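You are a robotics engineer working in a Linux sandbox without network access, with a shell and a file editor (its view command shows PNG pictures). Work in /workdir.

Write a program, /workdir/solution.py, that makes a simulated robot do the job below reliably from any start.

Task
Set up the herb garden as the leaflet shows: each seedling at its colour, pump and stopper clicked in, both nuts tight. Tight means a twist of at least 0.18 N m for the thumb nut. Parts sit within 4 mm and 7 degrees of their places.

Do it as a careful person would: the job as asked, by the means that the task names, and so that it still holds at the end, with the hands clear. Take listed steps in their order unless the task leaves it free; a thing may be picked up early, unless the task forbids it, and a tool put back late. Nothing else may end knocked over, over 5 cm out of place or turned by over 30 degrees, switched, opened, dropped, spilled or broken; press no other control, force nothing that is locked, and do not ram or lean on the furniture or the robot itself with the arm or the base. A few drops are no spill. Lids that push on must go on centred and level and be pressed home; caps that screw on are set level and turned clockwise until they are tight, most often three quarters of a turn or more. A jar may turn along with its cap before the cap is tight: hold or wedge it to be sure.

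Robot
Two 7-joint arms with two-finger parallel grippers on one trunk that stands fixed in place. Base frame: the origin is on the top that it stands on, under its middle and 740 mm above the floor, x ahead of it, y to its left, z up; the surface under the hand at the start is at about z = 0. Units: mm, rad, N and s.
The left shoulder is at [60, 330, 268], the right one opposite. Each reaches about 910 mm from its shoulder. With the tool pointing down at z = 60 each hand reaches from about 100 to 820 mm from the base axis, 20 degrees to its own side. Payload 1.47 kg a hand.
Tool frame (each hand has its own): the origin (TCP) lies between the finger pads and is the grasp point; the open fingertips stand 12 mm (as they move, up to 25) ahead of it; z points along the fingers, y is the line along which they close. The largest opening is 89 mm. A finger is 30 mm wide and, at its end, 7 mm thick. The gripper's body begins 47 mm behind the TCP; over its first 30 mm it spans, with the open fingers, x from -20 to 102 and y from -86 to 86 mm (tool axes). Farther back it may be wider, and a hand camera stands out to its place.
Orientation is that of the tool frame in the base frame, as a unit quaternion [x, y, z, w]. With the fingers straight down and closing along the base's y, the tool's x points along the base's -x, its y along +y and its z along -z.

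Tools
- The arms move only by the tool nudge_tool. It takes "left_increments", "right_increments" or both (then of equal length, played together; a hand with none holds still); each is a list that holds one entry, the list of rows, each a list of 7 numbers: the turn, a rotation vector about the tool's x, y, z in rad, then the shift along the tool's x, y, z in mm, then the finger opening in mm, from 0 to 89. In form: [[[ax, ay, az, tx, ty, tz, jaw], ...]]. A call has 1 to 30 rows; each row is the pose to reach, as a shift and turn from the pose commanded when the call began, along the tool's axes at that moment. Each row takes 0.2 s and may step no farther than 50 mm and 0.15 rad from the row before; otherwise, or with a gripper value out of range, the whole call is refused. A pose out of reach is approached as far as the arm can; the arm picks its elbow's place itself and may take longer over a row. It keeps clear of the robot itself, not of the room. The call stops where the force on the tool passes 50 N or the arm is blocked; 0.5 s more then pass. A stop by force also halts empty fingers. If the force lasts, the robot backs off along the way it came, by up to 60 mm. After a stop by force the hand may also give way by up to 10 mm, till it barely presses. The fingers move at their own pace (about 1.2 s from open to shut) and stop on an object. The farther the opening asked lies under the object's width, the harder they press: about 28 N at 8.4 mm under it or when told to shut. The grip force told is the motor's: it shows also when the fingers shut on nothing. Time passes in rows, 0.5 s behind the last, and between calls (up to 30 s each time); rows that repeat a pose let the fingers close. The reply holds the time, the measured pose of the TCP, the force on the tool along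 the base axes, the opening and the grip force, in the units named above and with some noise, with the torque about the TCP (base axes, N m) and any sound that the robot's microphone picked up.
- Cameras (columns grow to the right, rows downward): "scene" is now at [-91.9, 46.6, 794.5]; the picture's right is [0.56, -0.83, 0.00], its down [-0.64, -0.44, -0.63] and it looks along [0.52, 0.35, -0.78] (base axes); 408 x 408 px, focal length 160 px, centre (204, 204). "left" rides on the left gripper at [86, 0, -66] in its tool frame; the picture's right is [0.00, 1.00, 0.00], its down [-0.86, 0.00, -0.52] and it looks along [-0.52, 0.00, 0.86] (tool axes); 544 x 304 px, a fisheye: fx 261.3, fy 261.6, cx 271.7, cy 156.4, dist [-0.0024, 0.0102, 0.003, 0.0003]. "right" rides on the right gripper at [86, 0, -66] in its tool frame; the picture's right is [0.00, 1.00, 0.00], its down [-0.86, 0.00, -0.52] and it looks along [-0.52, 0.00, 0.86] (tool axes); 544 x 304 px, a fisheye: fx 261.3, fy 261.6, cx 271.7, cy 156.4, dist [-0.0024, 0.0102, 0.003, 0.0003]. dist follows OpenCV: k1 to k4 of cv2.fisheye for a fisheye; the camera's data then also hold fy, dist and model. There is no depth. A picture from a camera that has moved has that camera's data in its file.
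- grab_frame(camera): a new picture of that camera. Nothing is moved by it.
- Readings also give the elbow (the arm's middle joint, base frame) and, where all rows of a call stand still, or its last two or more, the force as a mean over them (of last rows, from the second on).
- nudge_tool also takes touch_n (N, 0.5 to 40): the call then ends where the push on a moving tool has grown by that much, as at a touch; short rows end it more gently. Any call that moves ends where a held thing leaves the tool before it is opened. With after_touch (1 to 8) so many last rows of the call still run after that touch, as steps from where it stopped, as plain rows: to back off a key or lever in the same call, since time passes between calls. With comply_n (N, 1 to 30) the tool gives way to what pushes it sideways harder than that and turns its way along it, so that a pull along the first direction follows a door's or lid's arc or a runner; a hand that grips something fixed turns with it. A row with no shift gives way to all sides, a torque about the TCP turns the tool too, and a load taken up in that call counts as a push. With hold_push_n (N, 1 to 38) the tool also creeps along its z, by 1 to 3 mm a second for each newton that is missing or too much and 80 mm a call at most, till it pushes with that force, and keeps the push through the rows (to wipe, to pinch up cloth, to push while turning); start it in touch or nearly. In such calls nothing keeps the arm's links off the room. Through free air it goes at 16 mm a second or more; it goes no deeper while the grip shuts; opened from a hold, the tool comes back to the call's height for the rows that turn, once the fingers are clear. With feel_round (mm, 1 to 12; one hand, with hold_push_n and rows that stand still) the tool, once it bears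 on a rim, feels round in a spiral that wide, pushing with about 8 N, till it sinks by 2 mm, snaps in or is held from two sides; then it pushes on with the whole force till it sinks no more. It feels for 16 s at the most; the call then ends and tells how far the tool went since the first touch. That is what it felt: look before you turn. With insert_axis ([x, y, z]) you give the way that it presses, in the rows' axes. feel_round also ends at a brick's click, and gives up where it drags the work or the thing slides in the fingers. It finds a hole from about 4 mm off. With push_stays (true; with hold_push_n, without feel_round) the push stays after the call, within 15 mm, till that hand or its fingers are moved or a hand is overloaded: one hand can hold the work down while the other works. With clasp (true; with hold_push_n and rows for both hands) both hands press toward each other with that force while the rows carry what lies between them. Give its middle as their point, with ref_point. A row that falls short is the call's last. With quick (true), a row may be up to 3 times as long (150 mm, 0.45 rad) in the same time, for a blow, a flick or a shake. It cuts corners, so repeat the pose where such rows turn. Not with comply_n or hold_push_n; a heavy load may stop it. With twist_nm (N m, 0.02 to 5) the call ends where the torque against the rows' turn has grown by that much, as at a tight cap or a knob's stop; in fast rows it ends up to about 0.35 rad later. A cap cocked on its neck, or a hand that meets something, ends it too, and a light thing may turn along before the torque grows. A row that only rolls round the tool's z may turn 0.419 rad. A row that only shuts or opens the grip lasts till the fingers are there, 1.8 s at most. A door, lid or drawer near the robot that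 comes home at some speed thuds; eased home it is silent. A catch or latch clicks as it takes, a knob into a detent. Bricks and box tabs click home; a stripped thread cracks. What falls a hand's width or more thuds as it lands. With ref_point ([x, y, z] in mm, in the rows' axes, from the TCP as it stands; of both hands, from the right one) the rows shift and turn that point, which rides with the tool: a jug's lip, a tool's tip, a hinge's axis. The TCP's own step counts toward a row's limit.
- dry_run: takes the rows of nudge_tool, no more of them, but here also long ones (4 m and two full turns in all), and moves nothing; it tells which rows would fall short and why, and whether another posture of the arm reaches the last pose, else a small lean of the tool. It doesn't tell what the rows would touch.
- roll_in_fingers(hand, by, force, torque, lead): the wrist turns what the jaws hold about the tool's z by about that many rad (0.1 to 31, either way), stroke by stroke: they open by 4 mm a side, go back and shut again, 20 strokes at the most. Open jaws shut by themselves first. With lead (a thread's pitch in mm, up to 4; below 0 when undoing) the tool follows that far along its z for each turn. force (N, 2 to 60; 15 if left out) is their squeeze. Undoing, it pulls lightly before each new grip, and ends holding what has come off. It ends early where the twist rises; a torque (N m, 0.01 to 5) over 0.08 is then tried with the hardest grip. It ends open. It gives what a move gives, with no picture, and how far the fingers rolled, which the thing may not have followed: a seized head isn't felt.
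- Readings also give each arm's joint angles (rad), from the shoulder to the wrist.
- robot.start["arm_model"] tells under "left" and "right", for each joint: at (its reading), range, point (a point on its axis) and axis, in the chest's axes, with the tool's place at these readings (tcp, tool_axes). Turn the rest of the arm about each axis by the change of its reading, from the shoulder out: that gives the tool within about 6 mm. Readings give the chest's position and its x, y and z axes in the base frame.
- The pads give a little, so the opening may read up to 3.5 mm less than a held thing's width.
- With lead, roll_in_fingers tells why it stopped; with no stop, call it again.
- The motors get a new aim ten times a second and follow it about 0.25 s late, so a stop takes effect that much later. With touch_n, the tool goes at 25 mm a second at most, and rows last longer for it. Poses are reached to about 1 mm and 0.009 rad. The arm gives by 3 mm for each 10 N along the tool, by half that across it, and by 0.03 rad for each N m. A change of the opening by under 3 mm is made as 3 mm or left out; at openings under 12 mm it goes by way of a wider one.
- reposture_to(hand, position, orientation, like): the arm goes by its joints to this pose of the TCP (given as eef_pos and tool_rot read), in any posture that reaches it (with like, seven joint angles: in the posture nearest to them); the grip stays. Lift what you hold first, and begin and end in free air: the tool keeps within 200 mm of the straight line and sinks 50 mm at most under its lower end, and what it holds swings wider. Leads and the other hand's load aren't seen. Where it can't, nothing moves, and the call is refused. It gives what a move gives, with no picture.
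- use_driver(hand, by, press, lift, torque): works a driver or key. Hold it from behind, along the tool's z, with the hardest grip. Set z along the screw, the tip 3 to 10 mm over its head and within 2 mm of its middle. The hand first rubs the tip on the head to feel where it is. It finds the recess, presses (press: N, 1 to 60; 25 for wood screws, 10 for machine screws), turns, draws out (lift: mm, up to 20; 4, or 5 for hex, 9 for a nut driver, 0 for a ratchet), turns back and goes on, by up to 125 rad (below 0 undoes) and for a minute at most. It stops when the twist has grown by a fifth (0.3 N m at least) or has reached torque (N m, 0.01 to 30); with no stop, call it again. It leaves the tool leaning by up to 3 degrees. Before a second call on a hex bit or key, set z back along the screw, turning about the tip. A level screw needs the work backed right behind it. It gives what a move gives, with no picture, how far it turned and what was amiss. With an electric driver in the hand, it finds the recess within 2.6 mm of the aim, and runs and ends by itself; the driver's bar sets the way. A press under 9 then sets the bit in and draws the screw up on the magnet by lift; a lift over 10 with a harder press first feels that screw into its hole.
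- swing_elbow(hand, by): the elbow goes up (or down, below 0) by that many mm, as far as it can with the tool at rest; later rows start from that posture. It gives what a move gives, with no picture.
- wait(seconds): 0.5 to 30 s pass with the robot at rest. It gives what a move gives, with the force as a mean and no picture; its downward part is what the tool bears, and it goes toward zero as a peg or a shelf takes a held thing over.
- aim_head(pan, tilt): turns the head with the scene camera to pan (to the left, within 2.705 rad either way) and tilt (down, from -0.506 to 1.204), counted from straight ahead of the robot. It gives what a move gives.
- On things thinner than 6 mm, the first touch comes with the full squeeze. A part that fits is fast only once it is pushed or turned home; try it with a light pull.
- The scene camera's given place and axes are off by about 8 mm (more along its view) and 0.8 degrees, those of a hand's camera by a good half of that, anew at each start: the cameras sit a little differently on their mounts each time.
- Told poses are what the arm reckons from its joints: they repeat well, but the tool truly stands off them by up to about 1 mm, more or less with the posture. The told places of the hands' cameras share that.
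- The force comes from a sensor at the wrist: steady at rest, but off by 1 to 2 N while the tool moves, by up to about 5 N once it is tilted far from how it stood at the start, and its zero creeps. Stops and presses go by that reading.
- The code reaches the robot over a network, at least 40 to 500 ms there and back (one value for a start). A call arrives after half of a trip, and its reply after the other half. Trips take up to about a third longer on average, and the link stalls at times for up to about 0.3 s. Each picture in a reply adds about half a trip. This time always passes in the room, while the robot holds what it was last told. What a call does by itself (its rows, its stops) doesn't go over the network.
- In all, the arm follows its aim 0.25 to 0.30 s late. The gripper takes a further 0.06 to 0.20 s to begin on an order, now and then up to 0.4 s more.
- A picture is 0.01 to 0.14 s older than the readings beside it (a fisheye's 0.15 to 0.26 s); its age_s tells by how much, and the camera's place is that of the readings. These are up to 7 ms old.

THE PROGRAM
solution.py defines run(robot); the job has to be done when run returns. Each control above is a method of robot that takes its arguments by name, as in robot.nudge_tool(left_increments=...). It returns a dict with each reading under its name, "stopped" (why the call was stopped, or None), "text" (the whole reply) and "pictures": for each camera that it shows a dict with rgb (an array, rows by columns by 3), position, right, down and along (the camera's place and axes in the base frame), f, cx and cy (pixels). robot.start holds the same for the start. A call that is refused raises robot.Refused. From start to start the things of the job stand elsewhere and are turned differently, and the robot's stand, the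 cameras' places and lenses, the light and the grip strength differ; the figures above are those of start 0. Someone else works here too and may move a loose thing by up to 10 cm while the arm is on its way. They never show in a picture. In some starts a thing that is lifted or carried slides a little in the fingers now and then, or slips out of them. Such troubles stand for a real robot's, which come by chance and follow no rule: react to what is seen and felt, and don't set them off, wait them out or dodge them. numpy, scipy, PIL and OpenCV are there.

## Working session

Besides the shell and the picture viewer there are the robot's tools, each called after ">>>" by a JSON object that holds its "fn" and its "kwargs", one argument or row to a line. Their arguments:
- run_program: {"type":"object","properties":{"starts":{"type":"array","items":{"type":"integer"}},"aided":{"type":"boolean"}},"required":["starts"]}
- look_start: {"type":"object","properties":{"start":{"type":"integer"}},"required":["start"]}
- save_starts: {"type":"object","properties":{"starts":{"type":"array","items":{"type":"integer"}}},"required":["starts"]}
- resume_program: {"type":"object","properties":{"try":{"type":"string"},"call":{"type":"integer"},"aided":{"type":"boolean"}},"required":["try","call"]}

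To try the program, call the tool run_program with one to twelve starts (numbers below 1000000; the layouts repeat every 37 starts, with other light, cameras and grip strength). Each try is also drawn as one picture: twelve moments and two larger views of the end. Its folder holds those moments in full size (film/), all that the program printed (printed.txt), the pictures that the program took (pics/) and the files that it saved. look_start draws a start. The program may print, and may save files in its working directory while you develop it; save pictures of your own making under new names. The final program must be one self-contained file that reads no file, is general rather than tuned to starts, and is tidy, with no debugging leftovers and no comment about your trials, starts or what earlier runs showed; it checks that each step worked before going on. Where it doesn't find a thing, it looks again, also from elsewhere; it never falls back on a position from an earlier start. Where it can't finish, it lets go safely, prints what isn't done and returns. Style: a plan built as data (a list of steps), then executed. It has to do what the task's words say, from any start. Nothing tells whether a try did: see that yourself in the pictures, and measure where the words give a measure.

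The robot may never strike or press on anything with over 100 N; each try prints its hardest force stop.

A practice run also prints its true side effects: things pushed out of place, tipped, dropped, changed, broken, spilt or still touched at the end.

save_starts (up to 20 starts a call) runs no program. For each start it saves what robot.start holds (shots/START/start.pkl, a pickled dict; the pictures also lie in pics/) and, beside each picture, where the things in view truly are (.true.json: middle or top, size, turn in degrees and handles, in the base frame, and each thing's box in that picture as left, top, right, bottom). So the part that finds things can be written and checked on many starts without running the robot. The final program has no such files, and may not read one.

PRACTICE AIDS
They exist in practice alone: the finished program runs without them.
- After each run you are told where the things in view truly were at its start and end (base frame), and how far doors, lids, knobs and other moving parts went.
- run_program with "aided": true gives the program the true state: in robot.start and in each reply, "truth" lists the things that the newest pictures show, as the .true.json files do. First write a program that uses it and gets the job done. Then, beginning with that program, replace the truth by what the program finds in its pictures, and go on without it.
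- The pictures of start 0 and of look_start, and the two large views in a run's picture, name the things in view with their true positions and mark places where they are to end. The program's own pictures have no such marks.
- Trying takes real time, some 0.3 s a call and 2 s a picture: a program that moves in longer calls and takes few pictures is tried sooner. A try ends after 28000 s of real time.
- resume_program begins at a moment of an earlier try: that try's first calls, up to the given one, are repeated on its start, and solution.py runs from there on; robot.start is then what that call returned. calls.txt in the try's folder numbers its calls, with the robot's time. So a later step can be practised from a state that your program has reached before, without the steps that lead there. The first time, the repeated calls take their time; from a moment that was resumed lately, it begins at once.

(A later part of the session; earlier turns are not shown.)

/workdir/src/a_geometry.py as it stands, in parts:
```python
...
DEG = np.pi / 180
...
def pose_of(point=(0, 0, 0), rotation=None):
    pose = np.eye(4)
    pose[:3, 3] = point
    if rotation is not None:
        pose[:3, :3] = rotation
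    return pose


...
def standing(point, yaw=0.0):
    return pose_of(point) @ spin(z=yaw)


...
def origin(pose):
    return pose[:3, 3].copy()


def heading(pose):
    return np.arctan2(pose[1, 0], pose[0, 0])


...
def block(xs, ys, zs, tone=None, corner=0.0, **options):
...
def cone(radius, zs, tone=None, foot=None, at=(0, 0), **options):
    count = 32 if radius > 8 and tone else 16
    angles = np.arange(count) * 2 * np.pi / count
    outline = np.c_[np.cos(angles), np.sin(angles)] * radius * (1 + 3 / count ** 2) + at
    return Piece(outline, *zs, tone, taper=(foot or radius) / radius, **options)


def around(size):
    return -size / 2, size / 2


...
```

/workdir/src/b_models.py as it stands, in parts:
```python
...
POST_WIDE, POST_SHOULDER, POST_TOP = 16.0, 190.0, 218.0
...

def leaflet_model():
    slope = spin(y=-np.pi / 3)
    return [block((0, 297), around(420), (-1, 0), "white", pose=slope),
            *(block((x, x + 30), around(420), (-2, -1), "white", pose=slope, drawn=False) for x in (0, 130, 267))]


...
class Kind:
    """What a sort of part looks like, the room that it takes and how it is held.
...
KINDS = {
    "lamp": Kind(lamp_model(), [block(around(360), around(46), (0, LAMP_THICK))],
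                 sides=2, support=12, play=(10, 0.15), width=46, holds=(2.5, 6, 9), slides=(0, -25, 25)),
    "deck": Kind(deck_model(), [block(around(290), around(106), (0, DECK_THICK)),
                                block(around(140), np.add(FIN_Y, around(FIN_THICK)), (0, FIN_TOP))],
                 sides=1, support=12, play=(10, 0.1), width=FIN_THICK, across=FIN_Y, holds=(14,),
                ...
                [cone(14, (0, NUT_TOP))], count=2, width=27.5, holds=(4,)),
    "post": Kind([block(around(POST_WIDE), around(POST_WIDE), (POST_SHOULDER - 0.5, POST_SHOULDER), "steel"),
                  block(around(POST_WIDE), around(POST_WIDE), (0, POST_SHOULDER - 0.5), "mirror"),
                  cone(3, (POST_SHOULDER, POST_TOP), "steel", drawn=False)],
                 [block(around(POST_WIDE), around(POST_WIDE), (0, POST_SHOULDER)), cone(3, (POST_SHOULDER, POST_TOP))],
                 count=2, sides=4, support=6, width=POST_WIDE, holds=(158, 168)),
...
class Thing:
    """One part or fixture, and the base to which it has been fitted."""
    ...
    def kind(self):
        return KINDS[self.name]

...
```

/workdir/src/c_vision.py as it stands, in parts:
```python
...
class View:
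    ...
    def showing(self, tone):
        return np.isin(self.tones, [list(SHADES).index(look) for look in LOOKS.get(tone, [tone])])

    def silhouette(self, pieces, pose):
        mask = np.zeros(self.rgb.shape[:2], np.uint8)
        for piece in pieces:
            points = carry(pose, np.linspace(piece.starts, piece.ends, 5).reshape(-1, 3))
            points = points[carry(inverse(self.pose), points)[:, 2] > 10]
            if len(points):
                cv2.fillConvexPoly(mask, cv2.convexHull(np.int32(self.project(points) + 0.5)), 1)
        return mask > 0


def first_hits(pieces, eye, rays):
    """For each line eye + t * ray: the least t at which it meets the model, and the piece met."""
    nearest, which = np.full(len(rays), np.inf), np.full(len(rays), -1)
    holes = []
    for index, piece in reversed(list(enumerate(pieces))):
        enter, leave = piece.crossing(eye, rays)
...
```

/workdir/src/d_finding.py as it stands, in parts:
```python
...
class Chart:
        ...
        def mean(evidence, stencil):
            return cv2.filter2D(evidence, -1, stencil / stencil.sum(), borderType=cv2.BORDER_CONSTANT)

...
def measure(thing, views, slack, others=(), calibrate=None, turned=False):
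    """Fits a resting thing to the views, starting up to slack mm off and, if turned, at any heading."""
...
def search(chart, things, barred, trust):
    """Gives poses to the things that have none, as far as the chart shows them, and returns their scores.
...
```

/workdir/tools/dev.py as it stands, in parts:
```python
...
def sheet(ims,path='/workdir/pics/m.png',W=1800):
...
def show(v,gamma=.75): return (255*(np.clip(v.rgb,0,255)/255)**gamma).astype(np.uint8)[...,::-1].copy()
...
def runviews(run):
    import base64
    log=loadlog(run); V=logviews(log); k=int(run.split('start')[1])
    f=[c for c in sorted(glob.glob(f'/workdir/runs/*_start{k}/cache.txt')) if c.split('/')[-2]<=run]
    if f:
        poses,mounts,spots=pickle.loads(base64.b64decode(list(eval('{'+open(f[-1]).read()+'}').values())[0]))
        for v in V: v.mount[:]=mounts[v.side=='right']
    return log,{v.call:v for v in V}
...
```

```bash
cd /workdir; sed -i 's/"{h.side} joints/&/' dev/notes.py; grep -v '^$' runs/017_start2/notes.txt | sed -E "s/.(left|right) joints allow a turn about the tool's z of.: /T/; s/; the commanded pose is now the measured one//" | cut -c1-250 | head -80
```

```text
   0     0 STEP post 0
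   0     0 pick post left c0.1 pitch 0 at [207.4 713.1 6.0]
  10    16 locate post q0.67 n160 [0.9 -1.2 -0.0][0.2 -0.2 14.4] at [208.6 712.1 6.0] sp[0.3 0.2 0.0 0.0 0.0 1.5]
  10    16 locate post q0.63 n148 [2.5 -0.0 -0.1][0.4 -0.3 12.8] at [154.8 682.3 6.1] sp[0.4 0.2 0.0 0.0 0.0 1.6]
  12    20 locate post q0.60 n183 [-0.4 -0.1 0.0][0.0 -0.0 2.3] at [208.4 711.9 6.0] sp[0.2 0.2 0.0 0.0 0.0 1.2]
  15    28 gripped left p[204.3 713.3 188.8] F[-0.5 0.3 -0.1] M[0.01 -0.03 0.00] w16.0 g26.5 off[-0.4 1.0 0.0] 
  19    35 load post q0.86 n126 [2.4 -0.1 0.0][0.0 -0.6 0.0] sp[0.2 0.1 0.0 0.0 0.2 0.0]
  19    35 load post q0.84 n127 [3.2 -0.2 -1.8][-0.0 0.0 -0.0] sp[0.9 0.1 0.7 0.0 0.3 0.0]
  19    35 locate tank q0.92 n115 [-0.2 -0.4 0.0][0.0 0.0 -0.0] at [296.8 258.7 0.0] sp[0.5 0.2 0.0 0.0 0.0 0.2]
  21    37 load post q0.75 n127 [2.6 0.1 0.0][0.0 -0.7 0.0] sp[0.2 0.1 0.0 0.0 0.2 0.0]
  21    37 load post q0.70 n127 [8.3 -0.1 6.9][0.0 -5.1 0.0] sp[0.9 0.1 0.9 0.0 0.7 0.0]
  21    37 locate tank q0.89 n118 [0.0 0.1 0.0][0.0 0.0 0.1] at [296.9 258.7 0.0] sp[0.4 0.2 0.0 0.0 0.0 0.2]
  28    53 lowered left p[316.4 421.5 189.0] F[0.4 0.1 -0.1] M[-0.04 0.03 0.01] w16.0 g26.1 off[0.2 -0.2 0.2] 
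  32    59 locate tank q0.78 n204 [0.3 -0.3 0.0][0.0 0.0 -0.1] at [296.6 258.4 0.0] sp[0.3 0.3 0.0 0.0 0.0 0.1]
  32    59 locate post q0.72 n131 [-0.0 -0.1 -0.0][0.0 0.0 0.8] at [315.6 421.3 6.0] sp[0.2 0.3 0.0 0.0 0.0 1.7]
  32    59 STEP post 2
  32    59 pick post left c0.1 pitch 0 at [154.8 682.3 6.1]
  36    65 locate post q0.63 n151 [-0.6 5.9 0.2][2.5 -2.2 89.0] at [151.3 687.0 6.1] sp[0.3 0.2 0.0 0.0 0.0 1.4]
  38    69 locate post q0.54 n182 [-0.0 -0.1 -0.0][-0.2 0.2 -6.1] at [151.3 687.0 6.1] sp[0.3 0.2 0.0 0.0 0.0 1.3]
  41    77 gripped left p[148.9 679.6 189.1] F[0.0 0.2 0.6] M[-0.10 0.00 0.03] w16.0 g25.3 off[-0.2 -1.0 0.4] 
  47    88 load post q0.76 n134 [0.8 0.7 0.0][-0.0 -0.2 -0.0] sp[0.2 0.1 0.0 0.0 0.2 0.0]
  47    88 load post q0.72 n139 [-11.4 0.4 -5.3][0.0 6.0 0.0] sp[1.0 0.1 0.7 0.0 0.3 0.0]
  47    88 locate tank q0.77 n286 [0.2 0.6 0.0][0.0 0.0 0.1] at [297.2 258.1 0.0] sp[0.1 0.2 0.0 0.0 0.0 0.1]
  49    90 load post q0.82 n136 [-1.2 0.8 0.0][0.0 0.4 0.0] sp[0.2 0.1 0.0 0.0 0.2 0.0]
  49    90 load post q0.78 n136 [-5.7 0.5 -0.8][0.0 2.0 0.0] sp[0.9 0.1 0.7 0.0 0.3 0.0]
  49    90 locate tank q0.76 n289 [0.1 0.2 0.0][0.0 0.0 -0.1] at [297.3 258.0 0.0] sp[0.1 0.2 0.0 0.0 0.0 0.1]
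  56   106 lowered left p[278.3 95.4 189.1] F[0.0 1.0 0.3] M[-0.03 -0.06 -0.01] w16.0 g24.6 off[0.5 -0.2 -0.1] 
  60   112 locate tank q0.73 n273 [-0.0 -0.3 0.0][0.0 0.0 -0.1] at [297.0 258.1 0.0] sp[0.2 0.3 0.0 0.0 0.0 0.1]
  60   112 locate post q0.73 n131 [0.2 -0.2 -0.0][0.0 0.0 -0.2] at [277.4 95.5 6.0] sp[0.3 0.2 0.0 0.0 0.0 1.7]
  60   112 STEP lamp 4
  72   131 locate tank q0.75 n504 [-0.5 -0.1 0.0][0.0 0.0 -0.0] at [297.0 258.6 0.0] sp[0.1 0.2 0.0 0.0 0.0 0.1]
  72   131 pick lamp right c0.4 pitch 10 at [451.2 273.9 25.7]
  76   136 locate lamp q0.91 n260 [7.0 -1.4 -12.4][-0.5 -0.7 -0.1] at [451.5 281.0 13.3] sp[0.3 1.3 0.8 0.5 1.9 0.1]
  78   141 locate lamp q0.85 n180 [1.1 0.1 -1.7][1.5 0.5 -0.0] at [451.3 282.0 11.5] sp[0.7 4.0 0.4 0.5 2.0 0.1]
  81   147 gripped right p[452.5 280.9 39.9] F[0.3 0.3 0.7] M[-0.30 0.06 -0.01] w46.0 g26.4 off[0.5 0.7 0.5] 
  86   154 load lamp q0.54 n96 [0.4 -0.1 -0.0][-0.0 -0.4 0.0] sp[0.9 0.1 0.0 0.0 0.3 0.0]
  86   154 load lamp q0.55 n98 [-1.4 -0.5 1.8][-0.0 -0.9 0.0] sp[1.4 0.1 0.6 0.0 0.6 0.0]
  91   162 lowered right p[296.4 257.4 249.7] F[0.7 0.8 -0.4] M[-0.35 0.13 0.01] w46.0 g26.7 off[-0.4 0.3 25.3] 
  92   170 felt right p[295.4 262.0 221.9] F[0.5 0.2 -1.6] M[-0.02 0.06 0.01] w46.0 g26.8 off[0.0 0.0 0.0] {'stopped': 'stopped in row 2 (right hand): it sank and bears again, or is held from two sides', T[3.665, -2.967], 'the right tool went since t
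  93   172 lowered right p[295.6 262.5 221.9] F[0.7 0.3 -1.4] M[-0.07 0.09 0.01] w46.0 g26.5 off[0.2 0.5 -2.5] 
  98   180 locate tank q0.79 n144 [0.0 -0.0 0.0][0.0 0.0 -0.2] at [296.9 258.6 0.0] sp[0.2 0.8 0.0 0.0 0.0 0.1]
  98   180 locate lamp q0.90 n209 [-3.6 -1.4 0.0][0.0 0.0 0.2] at [296.0 262.4 196.0] sp[0.1 0.6 0.0 0.0 0.0 0.1]
  98   180 STEP nut 6
  98   180 pick nut left c0.7 pitch 0 at [559.4 -24.7 0.0]
 112   204 locate nut q0.74 n100 [-2.2 3.6 0.0][0.0 0.0 0.0] at [557.3 -21.1 0.0] sp[0.2 0.2 0.0 0.0 0.0 0.0]
 112   204 locate basket q0.94 n76 [2.0 -1.3 0.0][0.0 0.0 0.0] at [543.8 -100.7 0.0] sp[0.1 0.2 0.0 0.0 0.0 0.0]
 114   208 locate nut q0.68 n138 [0.3 0.0 0.0][0.0 0.0 0.0] at [557.6 -21.1 0.0] sp[0.1 0.1 0.0 0.0 0.0 0.0]
 117   214 gripped left p[557.5 -21.4 28.3] F[-0.1 0.3 0.0] M[-0.06 -0.03 -0.01] w27.3 g26.1 off[-0.1 -0.3 -0.1] 
 123   224 load nut q0.49 n114 [-0.4 0.7 -0.0][-0.0 0.1 0.0] sp[0.1 0.1 0.0 0.0 0.4 0.0]
 123   224 load nut q0.52 n115 [2.7 0.4 -2.3][0.0 -1.1 -0.0] sp[0.5 0.1 0.5 0.0 0.6 0.0]
 123   224 locate lamp q0.80 n318 [2.0 0.2 0.0][0.0 0.0 0.1] at [295.9 260.3 196.0] sp[0.1 0.2 0.0 0.0 0.0 0.1]
 125   226 load nut q0.44 n113 [-0.3 0.7 -0.0][-0.0 0.0 0.0] sp[0.1 0.2 0.0 0.0 0.4 0.0]
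 125   226 load nut q0.48 n113 [1.5 0.4 -1.6][0.0 -0.1 -0.0] sp[0.5 0.1 0.5 0.0 0.6 0.0]
 125   226 locate lamp q0.75 n296 [0.1 0.2 0.0][0.0 0.0 0.0] at [296.1 260.2 196.0] sp[0.1 0.2 0.0 0.0 0.0 0.1]
 125   226 locate stud q0.53 n42 [1.7 1.9 0.0][0.0 0.0 0.0] at [317.0 421.1 212.0] sp[0.2 0.4 0.0 0.0 0.0 0.0]
 127   228 truth [('post', [316.0, 422.0, 115.0], -7.0, 0), (' nut', [318.0, 421.0, 267.0], -2.0, 0)]
 129   233 lowered left p[317.0 421.2 244.3] F[0.1 0.5 -0.2] M[-0.04 0.07 -0.01] w27.3 g25.9 off[0.3 0.1 4.0] 
 130   233 truth [('post', [317.0, 421.0, 115.0], -7.0, 1), (' nut', [318.0, 421.0, 226.0], -3.0, 1)]
 131   235 turned left p[317.0 421.9 244.0] F[-0.3 0.1 5.6] M[-0.08 0.07 0.01] w27.3 g26.1 off[0.3 0.8 3.7] {T[3.491, -5.411]}
 132   237 turned left p[317.5 422.2 243.8] F[-1.1 0.4 5.4] M[-0.07 0.11 0.02] w27.3 g26.1 off[0.8 1.1 3.5] {T[2.618, -6.283]}
 133   238 turned left p[317.6 422.3 243.7] F[-0.2 0.6 3.3] M[-0.11 0.00 0.00] w27.3 g26.0 off[0.9 1.2 3.4] {T[1.92, -6.283]}
 134   240 turned left p[318.7 422.0 243.5] F[-0.1 -0.1 5.6] M[0.02 0.03 0.02] w27.3 g25.7 off[2.0 0.9 3.2] {T[1.047, -6.283]}
 135   240 truth [('post', [316.0, 422.0, 115.0], -8.0, 0), (' nut', [317.0, 422.0, 225.0], 175.0, 0)]
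 137   243 pulled left p[317.3 421.5 246.8] F[0.1 0.5 -1.5] M[-0.06 -0.05 -0.01] w27.3 g26.0 off[0.6 0.4 6.5] False
 138   243 truth [('post', [316.0, 421.0, 118.0], -8.0, 0), (' nut', [315.0, 421.0, 228.0], 175.0, 0)]
 141   249 TROUBLE the left hand fell short of [317. 421. 247.]
 142   251 TROUBLE stopped (left hand): the force on the tool passed its limit at 50 N (the readings are from after the stop)
 146   256 load nut q0.07 n114 [-0.2 -0.2 -0.0][0.0 -0.0 -0.0] sp[0.4 0.3 0.0 0.0 0.6 0.0]
 146   256 load nut q0.27 n116 [-3.5 0.2 0.3][-0.0 21.8 0.0] sp[0.7 0.1 0.8 0.0 1.3 0.0]
 146   256 locate lamp q0.14 n331 [-8.4 0.3 0.0][0.0 0.0 -0.8] at [297.4 268.5 196.0] sp[0.2 0.3 0.0 0.0 0.0 0.1]
 146   256 TROUBLE the lamp is not where it was
 160   279 TROUBLE the lamp cannot be made out
 172   298 load nut q0.09 n114 [0.8 0.1 0.0][0.0 -0.0 -0.0] sp[0.3 0.3 0.0 0.0 0.5 0.0]
 172   298 load nut q0.33 n130 [-4.7 0.1 -6.3][0.0 -11.8 -0.0] sp[0.8 0.1 0.7 0.0 1.4 0.0]
 172   298 locate lamp q0.14 n331 [-8.6 -0.6 0.0][0.0 0.0 -0.7] at [296.5 268.8 196.0] sp[0.2 0.3 0.0 0.0 0.0 0.1]
 172   298 TROUBLE the lamp is not where it was
 186   321 TROUBLE the lamp cannot be made out
 198   339 load nut q0.09 n114 [-0.5 0.2 -0.0][-0.0 0.0 0.0] sp[0.3 0.2 0.0 0.0 0.5 0.0]
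 198   339 load nut q0.32 n130 [-5.9 0.1 -6.1][0.0 -8.2 -0.0] sp[0.9 0.1 0.7 0.0 1.3 0.0]
 198   339 locate lamp q0.13 n331 [-8.9 -0.8 0.0][0.0 0.0 -0.6] at [296.3 269.1 196.0] sp[0.3 0.4 0.0 0.0 0.0 0.1]
```

```bash
cd /workdir; cat > tools/n.sh <<'E'
#!/bin/bash
# n.sh RUN [grep args]
r=$1; shift
sed -E "s/.(left|right) joints allow a turn about the tool's z of.: /T/; s/; the commanded pose is now the measured one//; s/ sp\[.*//; s/'stopped': 'stopped in row [0-9]+ \((left|right) hand\): //; s/'the (left|right) tool went since the first touch'/went/; s/it sank and bears again, or is held from two sides/SANK/; s/\[-?0.0 -?0.0 -?0.0\]//g" /workdir/runs/$r/notes.txt | cut -c1-210 | if [ $# -gt 0 ]; then grep "$@"; else cat; fi
E
chmod +x tools/n.sh; tools/n.sh 017_start6 | sed -n '1,42p'; echo; tools/n.sh 017_start23 | head -75
```

```text
   0     0 STEP post 0
   0     0 pick post left c0.4 pitch 10 at [138.1 141.2 6.0]
   6    12 locate post q0.64 n161 [3.5 -2.7 0.0][-0.3 -0.1 24.7] at [139.6 145.4 6.0]
   6    12 locate post q0.51 n155 [4.5 0.3 0.1][0.1 -0.0 -4.8] at [184.3 187.5 6.0]
   9    15 locate post q0.43 n181 [0.4 0.1 0.0][0.0 0.0 -3.0] at [139.3 145.6 6.0]
  12    22 gripped left p[137.4 145.3 201.3] F[0.0 0.3 -0.2] M[-0.03 0.00 0.00] w16.0 g26.5 off[-1.1 0.5 0.3] 
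  16    28 load post q0.87 n146 [-0.2 0.1 0.1][0.0 0.2 0.0]
  16    28 load post q0.74 n146 [-12.9 0.2 -1.6][0.0 5.0 0.0]
  16    28 locate tank q0.84 n72 [-1.3 0.6 0.0] at [271.8 -232.9 0.0]
  18    31 load post q0.91 n147 [1.1 0.1 -0.0][-0.0 -0.4 -0.0]
  18    31 load post q0.89 n147 [1.6 -0.0 -0.9][-0.0 -0.1 -0.0]
  18    31 locate tank q0.89 n77 [0.4 0.3 -0.0][0.0 0.0 0.1] at [272.2 -232.9 0.0]
  25    47 lowered left p[174.0 -102.6 201.2] F[-0.3 0.7 0.6] M[0.02 0.07 0.01] w16.0 g26.4 off[-0.7 0.1 -0.1] 
  29    53 locate tank q0.84 n66 [-0.1 0.2 0.0][0.0 0.0 0.1] at [272.4 -232.7 0.0]
  29    53 locate post q0.84 n130 [0.2 -0.2 0.0][0.0 0.0 1.2] at [173.6 -101.6 6.0]
  29    53 STEP post 2
  29    53 pick post left c1.4 pitch 20 at [184.3 187.5 6.0]
  33    59 locate post q0.59 n146 [-1.6 -1.4 -0.0][-0.9 0.2 69.1] at [184.0 185.4 6.0]
  36    62 locate post q0.62 n181 [0.4 -3.7 0.0][-0.3 0.1 26.4] at [187.4 187.0 6.0]
  40    71 gripped left p[189.8 192.8 192.8] F[0.3 0.5 0.4] M[-0.01 0.08 0.01] w16.0 g24.8 off[0.4 0.6 0.4] 
  41    73 TROUBLE stopped in row 10 (left hand): the held thing left the tool
  83   143 pick post left c1.1 pitch 20 at [140.1 177.0 6.0]
  88   150 locate post q0.35 n145 [-15.4 1.9 0.0][0.0 0.0 65.5] at [135.6 162.2 6.0]
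  91   153 locate post q0.37 n179 [0.5 -6.3 0.0][0.0 0.0 -10.7] at [138.7 167.6 6.0]
  95   163 gripped left p[141.8 171.2 192.6] F[0.4 0.3 0.2] M[-0.03 0.03 0.00] w6.5 g0.1 off[-0.3 0.2 0.2] 
  97   167 TROUBLE the fingers missed the post
  97   167 pick post left c1.2 pitch 20 at [138.7 167.6 6.0]
 102   175 locate post q0.53 n148 [-4.2 -8.0 -0.0][0.0 0.0 44.9] at [147.4 170.3 6.0]
 105   178 locate post q0.35 n177 [-4.2 -0.6 0.0][0.0 0.0 -10.2] at [151.5 170.9 6.0]
 108   186 gripped left p[150.7 165.7 192.1] F[-0.1 0.2 0.4] M[-0.05 -0.01 -0.03] w5.3 g0.0 off[0.0 -0.5 -0.3] 
 110   190 TROUBLE the fingers missed the post
 110   190 pick post left c1.0 pitch 20 at [151.5 170.9 6.0]
 115   200 locate post q0.40 n148 [11.7 5.8 0.0][0.0 0.0 48.8] at [139.0 167.3 6.0]
 118   203 locate post q0.43 n174 [4.2 1.0 0.0][0.0 0.0 -6.0] at [136.4 163.9 6.0]
 121   211 gripped left p[140.8 166.7 192.2] F[0.6 0.6 0.0] M[-0.08 0.06 0.01] w6.1 g0.1 off[0.4 0.3 -0.2] 
 123   215 TROUBLE the fingers missed the post
 123   215 pick post left c1.3 pitch 20 at [136.4 163.9 6.0]
 128   224 locate post q0.63 n131 [-2.7 12.6 0.0][0.0 0.0 7.8] at [145.4 154.7 6.0]
 130   228 locate post q0.55 n179 [0.5 0.4 0.0][0.0 0.0 0.9] at [145.3 154.0 6.0]
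 133   236 gripped left p[142.2 150.3 192.9] F[-0.2 -0.2 0.2] M[0.01 -0.01 -0.01] w6.5 g0.1 off[0.4 -0.6 0.5] 
 135   240 TROUBLE the fingers missed the post
 135   240 pick post left c1.2 pitch 20 at [145.3 154.0 6.0]

   0     0 STEP post 0
   0     0 pick post left c0.7 pitch 10 at [354.0 652.6 6.0]
  10    16 locate post q0.59 n156 [1.3 4.5 -0.0][1.0 -0.2 43.0] at [354.7 657.2 6.0]
  13    19 locate post q0.52 n179 [0.8 1.1 -0.0][0.1 -0.0 4.3] at [354.3 658.6 6.0]
  16    27 gripped left p[352.3 657.3 201.0] F[-0.1 0.1 0.1] M[-0.02 -0.03 0.01] w16.1 g27.0 off[0.0 0.1 -0.0] 
  26    42 load post q0.72 n143 [2.7 -1.4 0.1][0.0 -0.8 -0.0]
  26    42 load post q0.51 n143 [7.1 -0.7 -1.6][0.0 -1.3 -0.0]
  26    42 locate tank q0.83 n276 [-0.5 -0.6 0.0][0.0 0.0 -0.2] at [130.6 203.4 0.0]
  28    44 load post q0.64 n143 [0.7 -1.3 0.1][0.0 -0.1 -0.0]
  28    44 load post q0.49 n143 [-3.9 -0.6 -4.6][-0.0 3.5 0.0]
  28    44 locate tank q0.80 n280 [0.2 0.3 0.0][0.0 0.0 0.1] at [130.8 203.7 0.0]
  31    50 lowered left p[-32.4 200.4 255.0] F[0.0 -0.3 0.4] M[0.07 0.01 0.00] w16.1 g26.7 off[-0.1 0.1 54.0] 
  32    67 felt left p[-31.8 200.1 254.0] F[-0.1 -0.4 6.0] M[0.10 0.02 0.00] w16.1 g27.0 off {T[4.189, -3.491], went: [0.7, 0.4, -1.0]}
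  33    68 lowered left p[-32.2 199.8 254.1] F[0.2 -0.1 0.6] M[0.02 0.03 0.00] w16.1 g26.9 off[-0.4 -0.3 53.1] 
  34    85 felt left p[-32.6 199.5 252.9] F[0.8 -0.1 6.4] M[0.06 -0.11 -0.01] w16.1 g27.2 off {T[4.189, -3.316], went: [-0.5, -0.6, -1.0]}
  35    87 lowered left p[-32.1 199.0 252.9] F[0.0 0.0 0.6] M[0.04 0.01 0.00] w16.1 g27.2 off[0.5 -0.5 51.9] 
  36   104 felt left p[-29.2 194.4 251.4] F[-1.0 0.8 6.5] M[0.35 0.17 0.02] w16.1 g26.8 off {T[4.189, -3.491], went: [3.8, -4.4, -1.4]}
  37   105 lowered left p[-29.8 194.0 251.2] F[-0.3 -0.3 0.5] M[0.08 0.02 0.00] w16.1 g26.9 off[-0.6 -0.4 50.2] 
  38   107 TROUBLE the post does not go in
  40   108 load post q0.62 n142 [2.6 -0.7 0.4][0.0 -0.1 -0.0]
  40   108 load post q0.67 n142 [13.8 -0.4 6.0][0.0 -5.4 -0.0]
  40   108 locate tank q0.83 n276 [-0.0 -0.4 0.0][0.0 0.0 -0.1] at [130.8 203.2 0.0]
  42   111 load post q0.60 n142 [2.9 -0.6 0.4][0.0 -0.2 -0.0]
  42   111 load post q0.68 n141 [11.4 -0.4 3.7][0.0 -3.8 -0.0]
  42   111 locate tank q0.81 n281 [-0.1 0.3 -0.0][0.0 0.0 0.1] at [130.7 203.5 0.0]
  47   119 lowered left p[-32.8 200.4 251.7] F[-0.3 -0.1 0.3] M[0.02 -0.06 -0.01] w16.1 g27.1 off[-0.4 0.2 50.7] 
  48   136 felt left p[-31.9 200.4 250.9] F[-0.4 -0.1 6.2] M[0.08 0.03 0.00] w16.1 g26.9 off {T[4.189, -3.142], went: [0.7, 0.4, -0.9]}
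  49   137 lowered left p[-31.9 199.7 251.0] F[-0.1 0.1 0.5] M[0.00 -0.03 -0.01] w16.1 g26.8 off[0.0 -0.7 50.0] 
  50   154 felt left p[-32.1 199.9 249.8] F[0.1 -0.1 6.0] M[0.04 -0.03 0.00] w16.1 g27.2 off {T[4.189, -3.142], went: [0.3, 0.2, -0.9]}
  51   155 lowered left p[-32.4 200.2 249.8] F[-0.1 -0.1 0.5] M[-0.09 -0.03 -0.01] w16.1 g27.0 off[-0.3 0.3 48.8] 
  52   173 felt left p[-28.7 195.0 248.3] F[-0.2 0.3 6.7] M[0.15 0.13 0.02] w16.1 g26.7 off {T[4.189, -3.142], went: [3.1, -4.8, -1.5]}
  53   174 lowered left p[-29.3 195.3 248.4] F[0.0 0.1 0.3] M[0.00 0.00 0.00] w16.1 g26.6 off[-0.6 0.3 47.4] 
  54   176 TROUBLE the post does not go in
  59   182 load post q0.25 n143 [2.0 -0.6 0.1][0.0 -0.4 -0.0]
  59   182 load post q0.45 n137 [18.0 -0.2 7.0][0.0 -6.0 -0.0]
  61   190 lowered left p[242.4 372.9 189.6] F[-0.3 0.0 -0.2] M[0.00 -0.07 -0.01] w16.1 g26.8 off[-0.1 0.5 -5.4] 
  64   196 pick post left c0.7 pitch 10 at [406.8 615.2 6.0]
  68   200 locate post q0.59 n154 [-1.8 5.8 0.1][0.6 -1.0 81.4] at [400.9 616.9 6.0]
  70   205 locate post q0.57 n183 [0.8 -1.5 -0.0][0.1 -0.1 9.4] at [401.3 618.5 6.0]
  73   213 gripped left p[402.8 617.4 191.5] F[0.1 0.2 0.0] M[-0.05 -0.01 -0.01] w16.1 g25.1 off[0.3 -0.3 0.5] 
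  79   222 load post q0.58 n137 [-2.8 0.0 -0.2][0.0 0.6 0.0]
  79   222 load post q0.67 n138 [-2.2 -0.1 -2.4][0.0 0.4 0.0]
  79   222 locate tank q0.77 n277 [-0.1 -0.5 0.0] at [130.6 203.0 0.0]
  81   225 load post q0.72 n135 [-2.8 -0.2 -0.4][0.0 0.1 0.0]
  81   225 load post q0.79 n138 [-5.2 -0.1 -0.8][0.0 0.8 0.0]
  81   225 locate tank q0.78 n277 [0.4 0.3 0.0][0.0 0.0 -0.2] at [131.1 203.3 0.0]
  87   237 lowered left p[-33.5 201.0 218.9] F[-1.0 0.6 -0.4] M[0.07 0.09 0.00] w16.1 g24.8 off[-0.7 0.4 27.4] 
  88   242 felt left p[-35.4 201.3 191.6] F[0.0 0.0 0.8] M[0.01 0.01 -0.01] w16.1 g24.6 off {SANK', T[3.316, -2.094], went: [-1.8, 0.4, -24.9], 'stopped in row 2 (left hand)': 'it sank and bears again, or is he
  89   243 lowered left p[-35.5 201.2 191.6] F[0.1 0.3 0.5] M[-0.01 0.01 0.00] w16.1 g25.2 off[-0.1 -0.1 0.1] 
  93   250 locate tank q0.76 n262 [0.1 -2.1 0.0][0.0 0.0 0.7] at [131.2 201.2 0.0]
  93   250 locate post q0.69 n127 [0.9 -0.2 0.0][0.0 0.0 -0.9] at [-32.6 199.5 6.0]
  93   250 STEP post 4
  93   250 pick post left c0.5 pitch 10 at [239.1 372.1 0.0]
  99   258 locate post q0.48 n147 [-9.7 -2.4 0.0][0.0 0.0 89.4] at [248.8 374.5 0.0]
 101   262 locate post q0.36 n180 [-0.4 -2.2 0.0][0.0 0.0 -1.9] at [246.6 374.9 0.0]
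 104   270 gripped left p[249.1 374.4 184.9] F[0.1 0.1 -0.2] M[-0.02 0.01 -0.01] w6.4 g0.1 off[0.1 -0.4 -0.1] 
 106   274 TROUBLE the fingers missed the post
 106   274 pick post left c0.5 pitch 10 at [246.6 374.9 0.0]
 109   276 locate post q0.54 n154 [-1.9 14.8 0.0][0.0 0.0 86.1] at [261.5 376.1 0.0]
 111   281 locate post q0.31 n181 [2.1 -1.2 0.0][0.0 0.0 2.2] at [263.4 374.7 0.0]
 114   289 gripped left p[266.0 374.9 185.3] F[0.1 0.0 0.1] M[0.00 0.00 -0.01] w6.4 g0.1 off[0.2 0.4 0.3] 
 116   293 TROUBLE the fingers missed the post
 116   293 pick post left c0.4 pitch 0 at [263.4 374.7 0.0]
 121   299 locate post q0.38 n151 [-2.7 4.4 0.0][0.0 0.0 17.2] at [261.0 379.3 0.0]
 123   304 locate post q0.27 n181 [2.4 -4.0 0.0][0.0 0.0 1.0] at [264.3 376.0 0.0]
 126   312 gripped left p[264.0 375.9 183.0] F[0.1 0.0 0.0] M[0.01 0.01 -0.01] w5.3 g0.0 off[-0.3 -0.1 0.2] 
 128   316 TROUBLE the fingers missed the post
 128   316 pick post left c0.4 pitch 10 at [264.3 376.0 0.0]
 132   321 locate post q0.41 n153 [5.2 -0.6 0.0][0.0 0.0 0.2] at [269.4 376.7 0.0]
 134   325 locate post q0.29 n184 [3.7 0.8 0.0][0.0 0.0 -8.4] at [272.8 378.4 0.0]
 137   334 gripped left p[275.2 378.9 184.6] F[0.1 -0.1 -0.2] M[0.01 0.02 -0.01] w5.9 g0.1 off[0.0 0.3 -0.4] 
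 139   338 TROUBLE the fingers missed the post
 139   338 pick post left c0.3 pitch 0 at [272.8 378.4 0.0]
 144   344 locate post q0.32 n151 [-0.3 0.9 0.0][0.0 0.0 73.8] at [272.4 379.3 0.0]
 146   348 locate post q0.23 n184 [1.4 -4.0 -0.0][0.0 0.0 18.6] at [276.6 379.9 0.0]
```

```bash
cd /workdir; cat > /tmp/a.py <<'E'
exec(open('/workdir/tools/dev.py').read())
ims=[]
def cr(v): return cv2.resize(show(v)[40:304,182:362],None,fx=2,fy=2,interpolation=cv2.INTER_CUBIC)
for run,cs in (('017_start2',(10,12,21,38,49)),('017_start6',(6,9,18,33,36)),('017_start23',(10,13,28,70,81))):
    log,V=runviews(run); ims+=[cr(V[c]) for c in cs]
sheet(ims,W=1812)
E
python3 /tmp/a.py
```

```text
(no output)
```

View /workdir/pics/m.png

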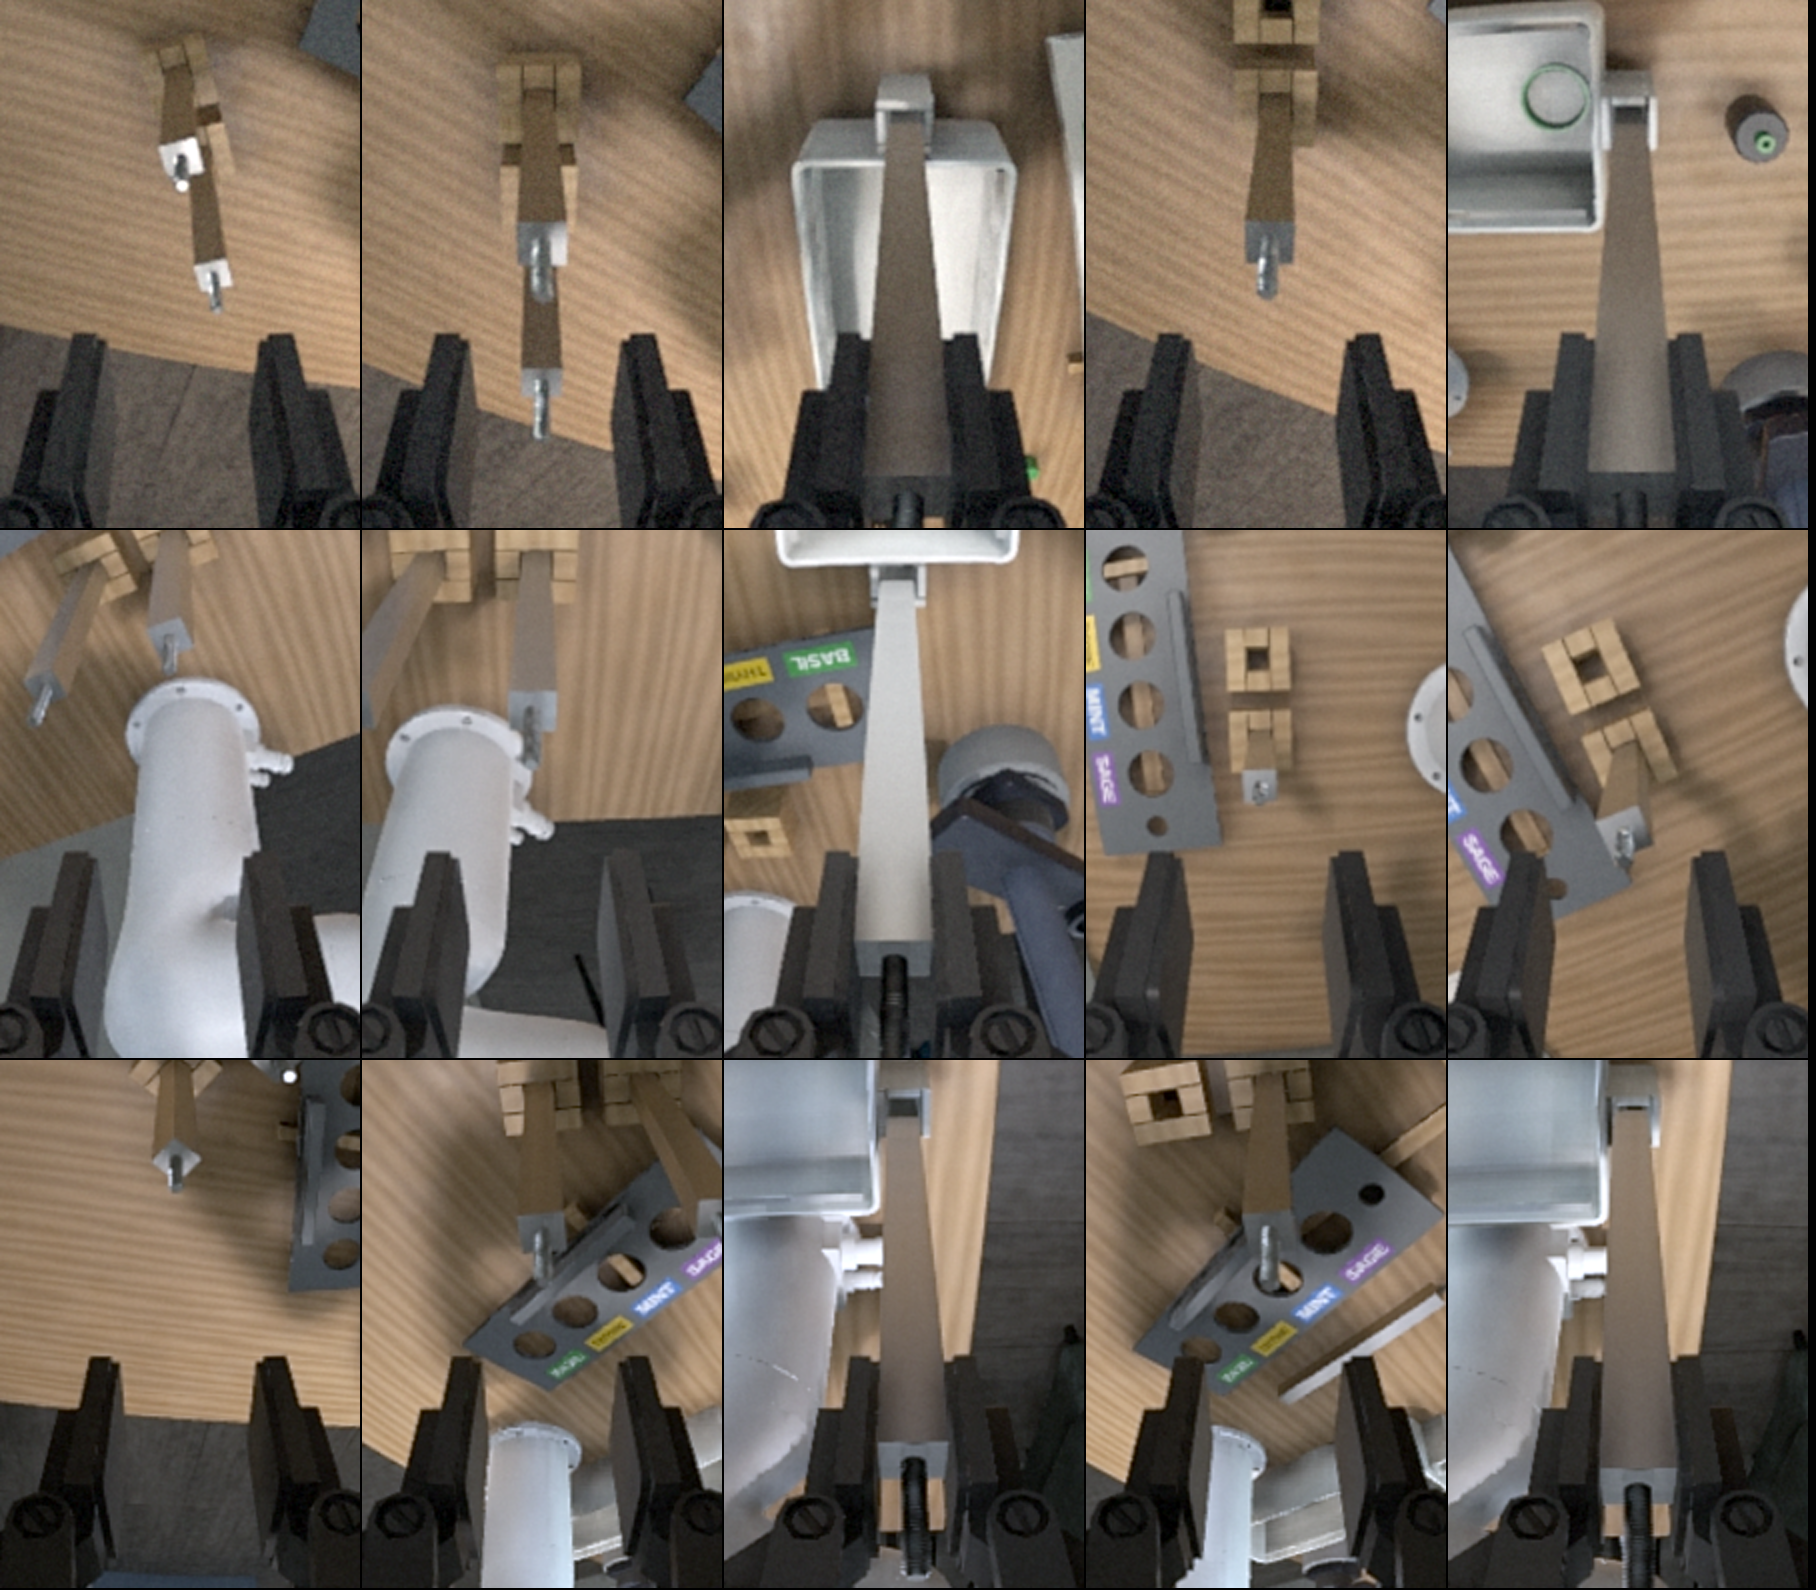

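```bash
cd /workdir; cat > /tmp/post.py <<'E'
exec(open('/workdir/tools/dev.py').read())
sq=(around(16),around(16))
def M(up,foot,stud=True): return [block(*sq,(189.5,190),'steel'),block(*sq,(up,189.5),'mirror'),block(*sq,(foot,up),'mirror',drawn=False),block(*sq,(0,foot),'mirror'),cone(3,(190,218),'steel',drawn=stud)]
R={r:runviews(r) for r in ('017_start2','017_start6','017_start23')}
true=[('017_start2',(10,12),(205,713,-61)),('017_start2',(36,38),(149,682,-61)),('017_start6',(6,9),(138,146,-49)),('017_start6',(33,36),(186,188,-49)),('017_start23',(10,13),(350,655,-124)),('017_start23',(68,70),(404,620,-124))]
false=[('017_start6',(88,91),(140,177,0)),('017_start6',(102,105),(145,168,0)),('017_start6',(128,130),(145,154,0)),('017_start23',(99,101),(245,374,0)),('017_start23',(109,111),(255,376,0)),('017_start23',(132,134),(268,376,0))]
rng=np.random.default_rng(0)
for name,m in dict(old=KINDS['post'].model,a=M(150,8),b=M(170,8),c=M(180,5),d=M(170,8,False)).items():
    KINDS['post'].model=m; print(name)
    for group in (true,false):
        out=[]
        for run,cs,(x,y,a) in group:
            t=Thing('post',standing((x+4,y-3,6),(a+20)*DEG)); o=''
            for c,sl in zip(cs,(14,4)):
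                f=measure(t,[R[run][1][c]],sl,turned=sl>10); t.pose=f.pose
                o+=' q%.2f'%f.quality+(' %.1f %.1f %.0f'%(*(origin(f.pose)[:2]-(x,y)),(heading(f.pose)/DEG-a+45)%90-45) if group is true else '')
            out.append(o)
        print(' |'.join(out))
E
python3 /tmp/post.py
```

```text
old
 q0.67 -0.1 -0.5 -0 q0.64 -0.4 -0.7 0 | q0.61 -1.0 -1.5 18 q0.58 -0.1 -1.2 1 | q0.66 -0.2 0.3 1 q0.50 -1.0 0.6 0 | q0.58 -0.3 0.5 7 q0.64 -0.2 0.3 1 | q0.72 0.7 0.1 -1 q0.53 1.0 0.3 -0 | q0.56 -3.7 -5.2 -8 q0.58 -1.9 -0.1 -15
 q0.32 q0.38 | q0.52 q0.31 | q0.64 q0.55 | q0.55 q0.38 | q0.55 q0.28 | q0.40 q0.28
a
 q0.67 0.0 -0.3 -4 q0.80 -0.4 -0.7 -0 | q0.75 0.1 -0.8 -2 q0.65 -0.1 -1.1 0 | q0.66 -0.4 0.3 -1 q0.46 -1.1 0.6 1 | q0.70 0.1 0.1 -0 q0.65 -0.1 0.3 -0 | q0.62 0.6 0.3 1 q0.49 1.2 0.1 -0 | q0.47 0.8 -0.2 2 q0.43 -0.1 -0.2 -2
 q0.43 q0.28 | q0.46 q0.29 | q0.53 q0.32 | q0.33 q0.14 | q0.36 q0.13 | q0.32 q0.15
b
 q0.72 -0.1 -0.4 -1 q0.77 -0.4 -0.7 -0 | q0.71 0.1 -0.8 -1 q0.59 -0.1 -1.1 -0 | q0.64 -0.4 0.3 -2 q0.46 -1.1 0.6 1 | q0.70 0.1 0.1 -0 q0.60 -0.1 0.3 -1 | q0.67 0.5 0.4 -4 q0.55 1.2 0.1 -0 | q0.45 0.6 -0.1 1 q0.45 0.1 -0.3 0
 q0.35 q0.37 | q0.42 q0.28 | q0.43 q0.24 | q0.24 q0.04 | q0.33 q0.16 | q0.32 q0.16
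c
 q0.72 -0.0 -0.5 0 q0.74 -0.4 -0.7 -0 | q0.69 0.1 -0.8 -1 q0.54 -0.1 -1.1 -0 | q0.64 -0.3 0.3 -3 q0.48 -1.1 0.6 1 | q0.70 0.1 0.1 2 q0.54 -0.1 0.3 -1 | q0.70 0.5 0.4 -3 q0.58 1.2 0.1 -0 | q0.46 0.7 -0.2 1 q0.43 0.1 -0.4 1
 q0.31 q0.24 | q0.39 q0.36 | q0.40 q0.33 | q0.25 q0.17 | q0.28 q0.15 | q0.24 q0.15
d
 q0.76 -0.1 -0.5 -1 q0.80 -0.4 -0.7 -0 | q0.75 0.2 -1.1 2 q0.61 -0.1 -1.2 1 | q0.65 -0.3 0.3 -1 q0.52 -1.0 0.7 1 | q0.74 0.2 0.1 -0 q0.64 -0.1 0.3 -1 | q0.66 0.7 0.2 -2 q0.56 1.1 0.2 -0 | q0.51 -3.9 -5.5 -6 q0.35 -3.7 -4.9 7
 q0.36 q0.44 | q0.43 q0.33 | q0.46 q0.28 | q0.28 q0.10 | q0.41 q0.22 | q0.39 q0.18
```

```bash
cd /workdir; python3 - <<'E'
def sub(f,a,b,n=1):
    s=open(f).read(); assert a in s,(f,a); open(f,'w').write(s.replace(a,b,n))
s=open('src/b_models.py').read()
i=s.index('    "post": Kind('); j=s.index('                 [block(around(POST_WIDE), around(POST_WIDE), (0, POST_SHOULDER)), cone')
s=s[:i]+'    "post": Kind(post_model(),\n'+s[j:]
s=s.replace('def leaflet_model():','''def post_model():
    """Its sides mirror the table, so only its ends are gone by."""
    square, rim = (around(POST_WIDE), around(POST_WIDE)), POST_SHOULDER - 0.5
    return [block(*square, (rim, POST_SHOULDER), "steel"), cone(3, (POST_SHOULDER, POST_TOP), "steel"),
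            block(*square, (172, rim), "mirror"), block(*square, (8, 172), "mirror", drawn=False), block(*square, (0, 8), "mirror")]


def leaflet_model():''')
open('src/b_models.py','w').write(s)
sub('src/c_vision.py','''        return mask > 0

''','''        return mask > 0

    def bareness(self, pieces, pose):
        """For each pixel that a model would fill: whether it shows the bare table instead."""
        filled = self.silhouette([piece for piece in pieces if piece.drawn and piece.tone != "mirror"], pose)
        return self.showing("wood")[filled & (self.tones >= 0)]

''')
E
cat > /tmp/cov.py <<'E'
exec(open('/workdir/tools/dev.py').read()); import re,collections
C=collections.defaultdict(list)
for run in ('016_start2','016_start3','016_start6','016_start23','017_start6','017_start23'):
    log,V=runviews(run); picking=False
    for l in open(f'runs/{run}/notes.txt'):
        w=l.split()
        if len(w)<4: continue
        if w[2]=='pick': picking=w[3]
        if w[2]=='gripped': picking=False
        if w[2]=='locate' and w[3]==picking and picking not in('deck','lamp','pump','stopper') and int(w[0]) in V:
            p=np.array(re.search(r'at \[(.*?)\]',l)[1].split(),float); t=Thing(picking,pose_of(p)); v=V[int(w[0])]
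            f=measure(t,[v],8,turned=True); b=v.bareness(t.kind.model,f.pose)
            C[picking].append('%.2f/%.2f'%(f.quality,b.mean()))
for k,v in C.items(): print(k,' '.join(v))
E
python3 /tmp/cov.py
```

```text
basket 0.91/0.14 0.86/0.10 0.86/0.18 0.84/0.18 0.87/0.10 0.68/0.11 0.95/0.16 0.83/0.12 0.87/0.15 0.88/0.14 0.81/0.20 0.88/0.17 0.89/0.15 0.90/0.07 0.79/0.12 0.91/0.07 0.92/0.25 0.86/0.21 0.89/0.19 0.11/1.00 0.13/1.00 0.93/0.15 0.91/0.11 0.87/0.15 0.91/0.12 0.90/0.20 0.89/0.10 0.74/0.15 0.77/0.08 0.83/0.17 0.86/0.14
basil 0.50/0.33 0.53/0.15 0.52/0.34 0.55/0.31 0.75/0.19 0.73/0.11 0.61/0.30 0.63/0.31
thyme 0.54/0.29 0.59/0.24 0.58/0.46 0.63/0.34 0.54/0.46 0.57/0.26
mint 0.85/0.08 0.88/0.11 0.91/0.15 0.89/0.15 0.77/0.07 0.80/0.06 0.85/0.02 0.84/0.03
sage 0.46/0.16 0.68/0.16 0.77/0.33 0.76/0.29 0.63/0.18 0.65/0.15 0.74/0.28 0.77/0.19
post 0.67/0.04 0.71/0.14 0.63/0.06 0.66/0.19 0.63/0.02 0.66/0.03 0.62/0.03 0.68/0.07 0.64/0.06 0.37/0.14 0.73/0.08 0.65/0.09 0.58/0.12 0.66/0.16 0.67/0.18 0.54/0.19 0.64/0.07 0.59/0.08 0.47/0.02 0.70/0.10 0.58/0.06 0.30/0.99 0.35/0.78 0.42/0.93 0.36/0.73 0.38/1.00 0.37/0.96 0.42/0.94 0.36/1.00 0.42/0.99 0.31/0.98 0.40/0.93 0.28/1.00 0.34/1.00 0.24/1.00 0.68/0.09 0.56/0.03 0.48/0.00 0.45/0.02 0.31/0.95 0.18/0.36 0.34/0.71 0.20/0.52 0.36/0.07 0.34/0.08 0.27/0.71 0.18/0.78 0.36/0.07 0.35/0.04 0.25/0.55 0.23/0.60 0.23/0.83 0.18/1.00 0.28/0.97
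nut 0.78/0.06 0.67/0.05 0.74/0.08 0.68/0.06 0.69/0.08 0.72/0.03 0.73/0.07 0.63/0.04 0.78/0.06 0.66/0.05 0.70/0.06 0.65/0.07 0.72/0.08 0.68/0.04 0.85/0.04 0.66/0.03
```

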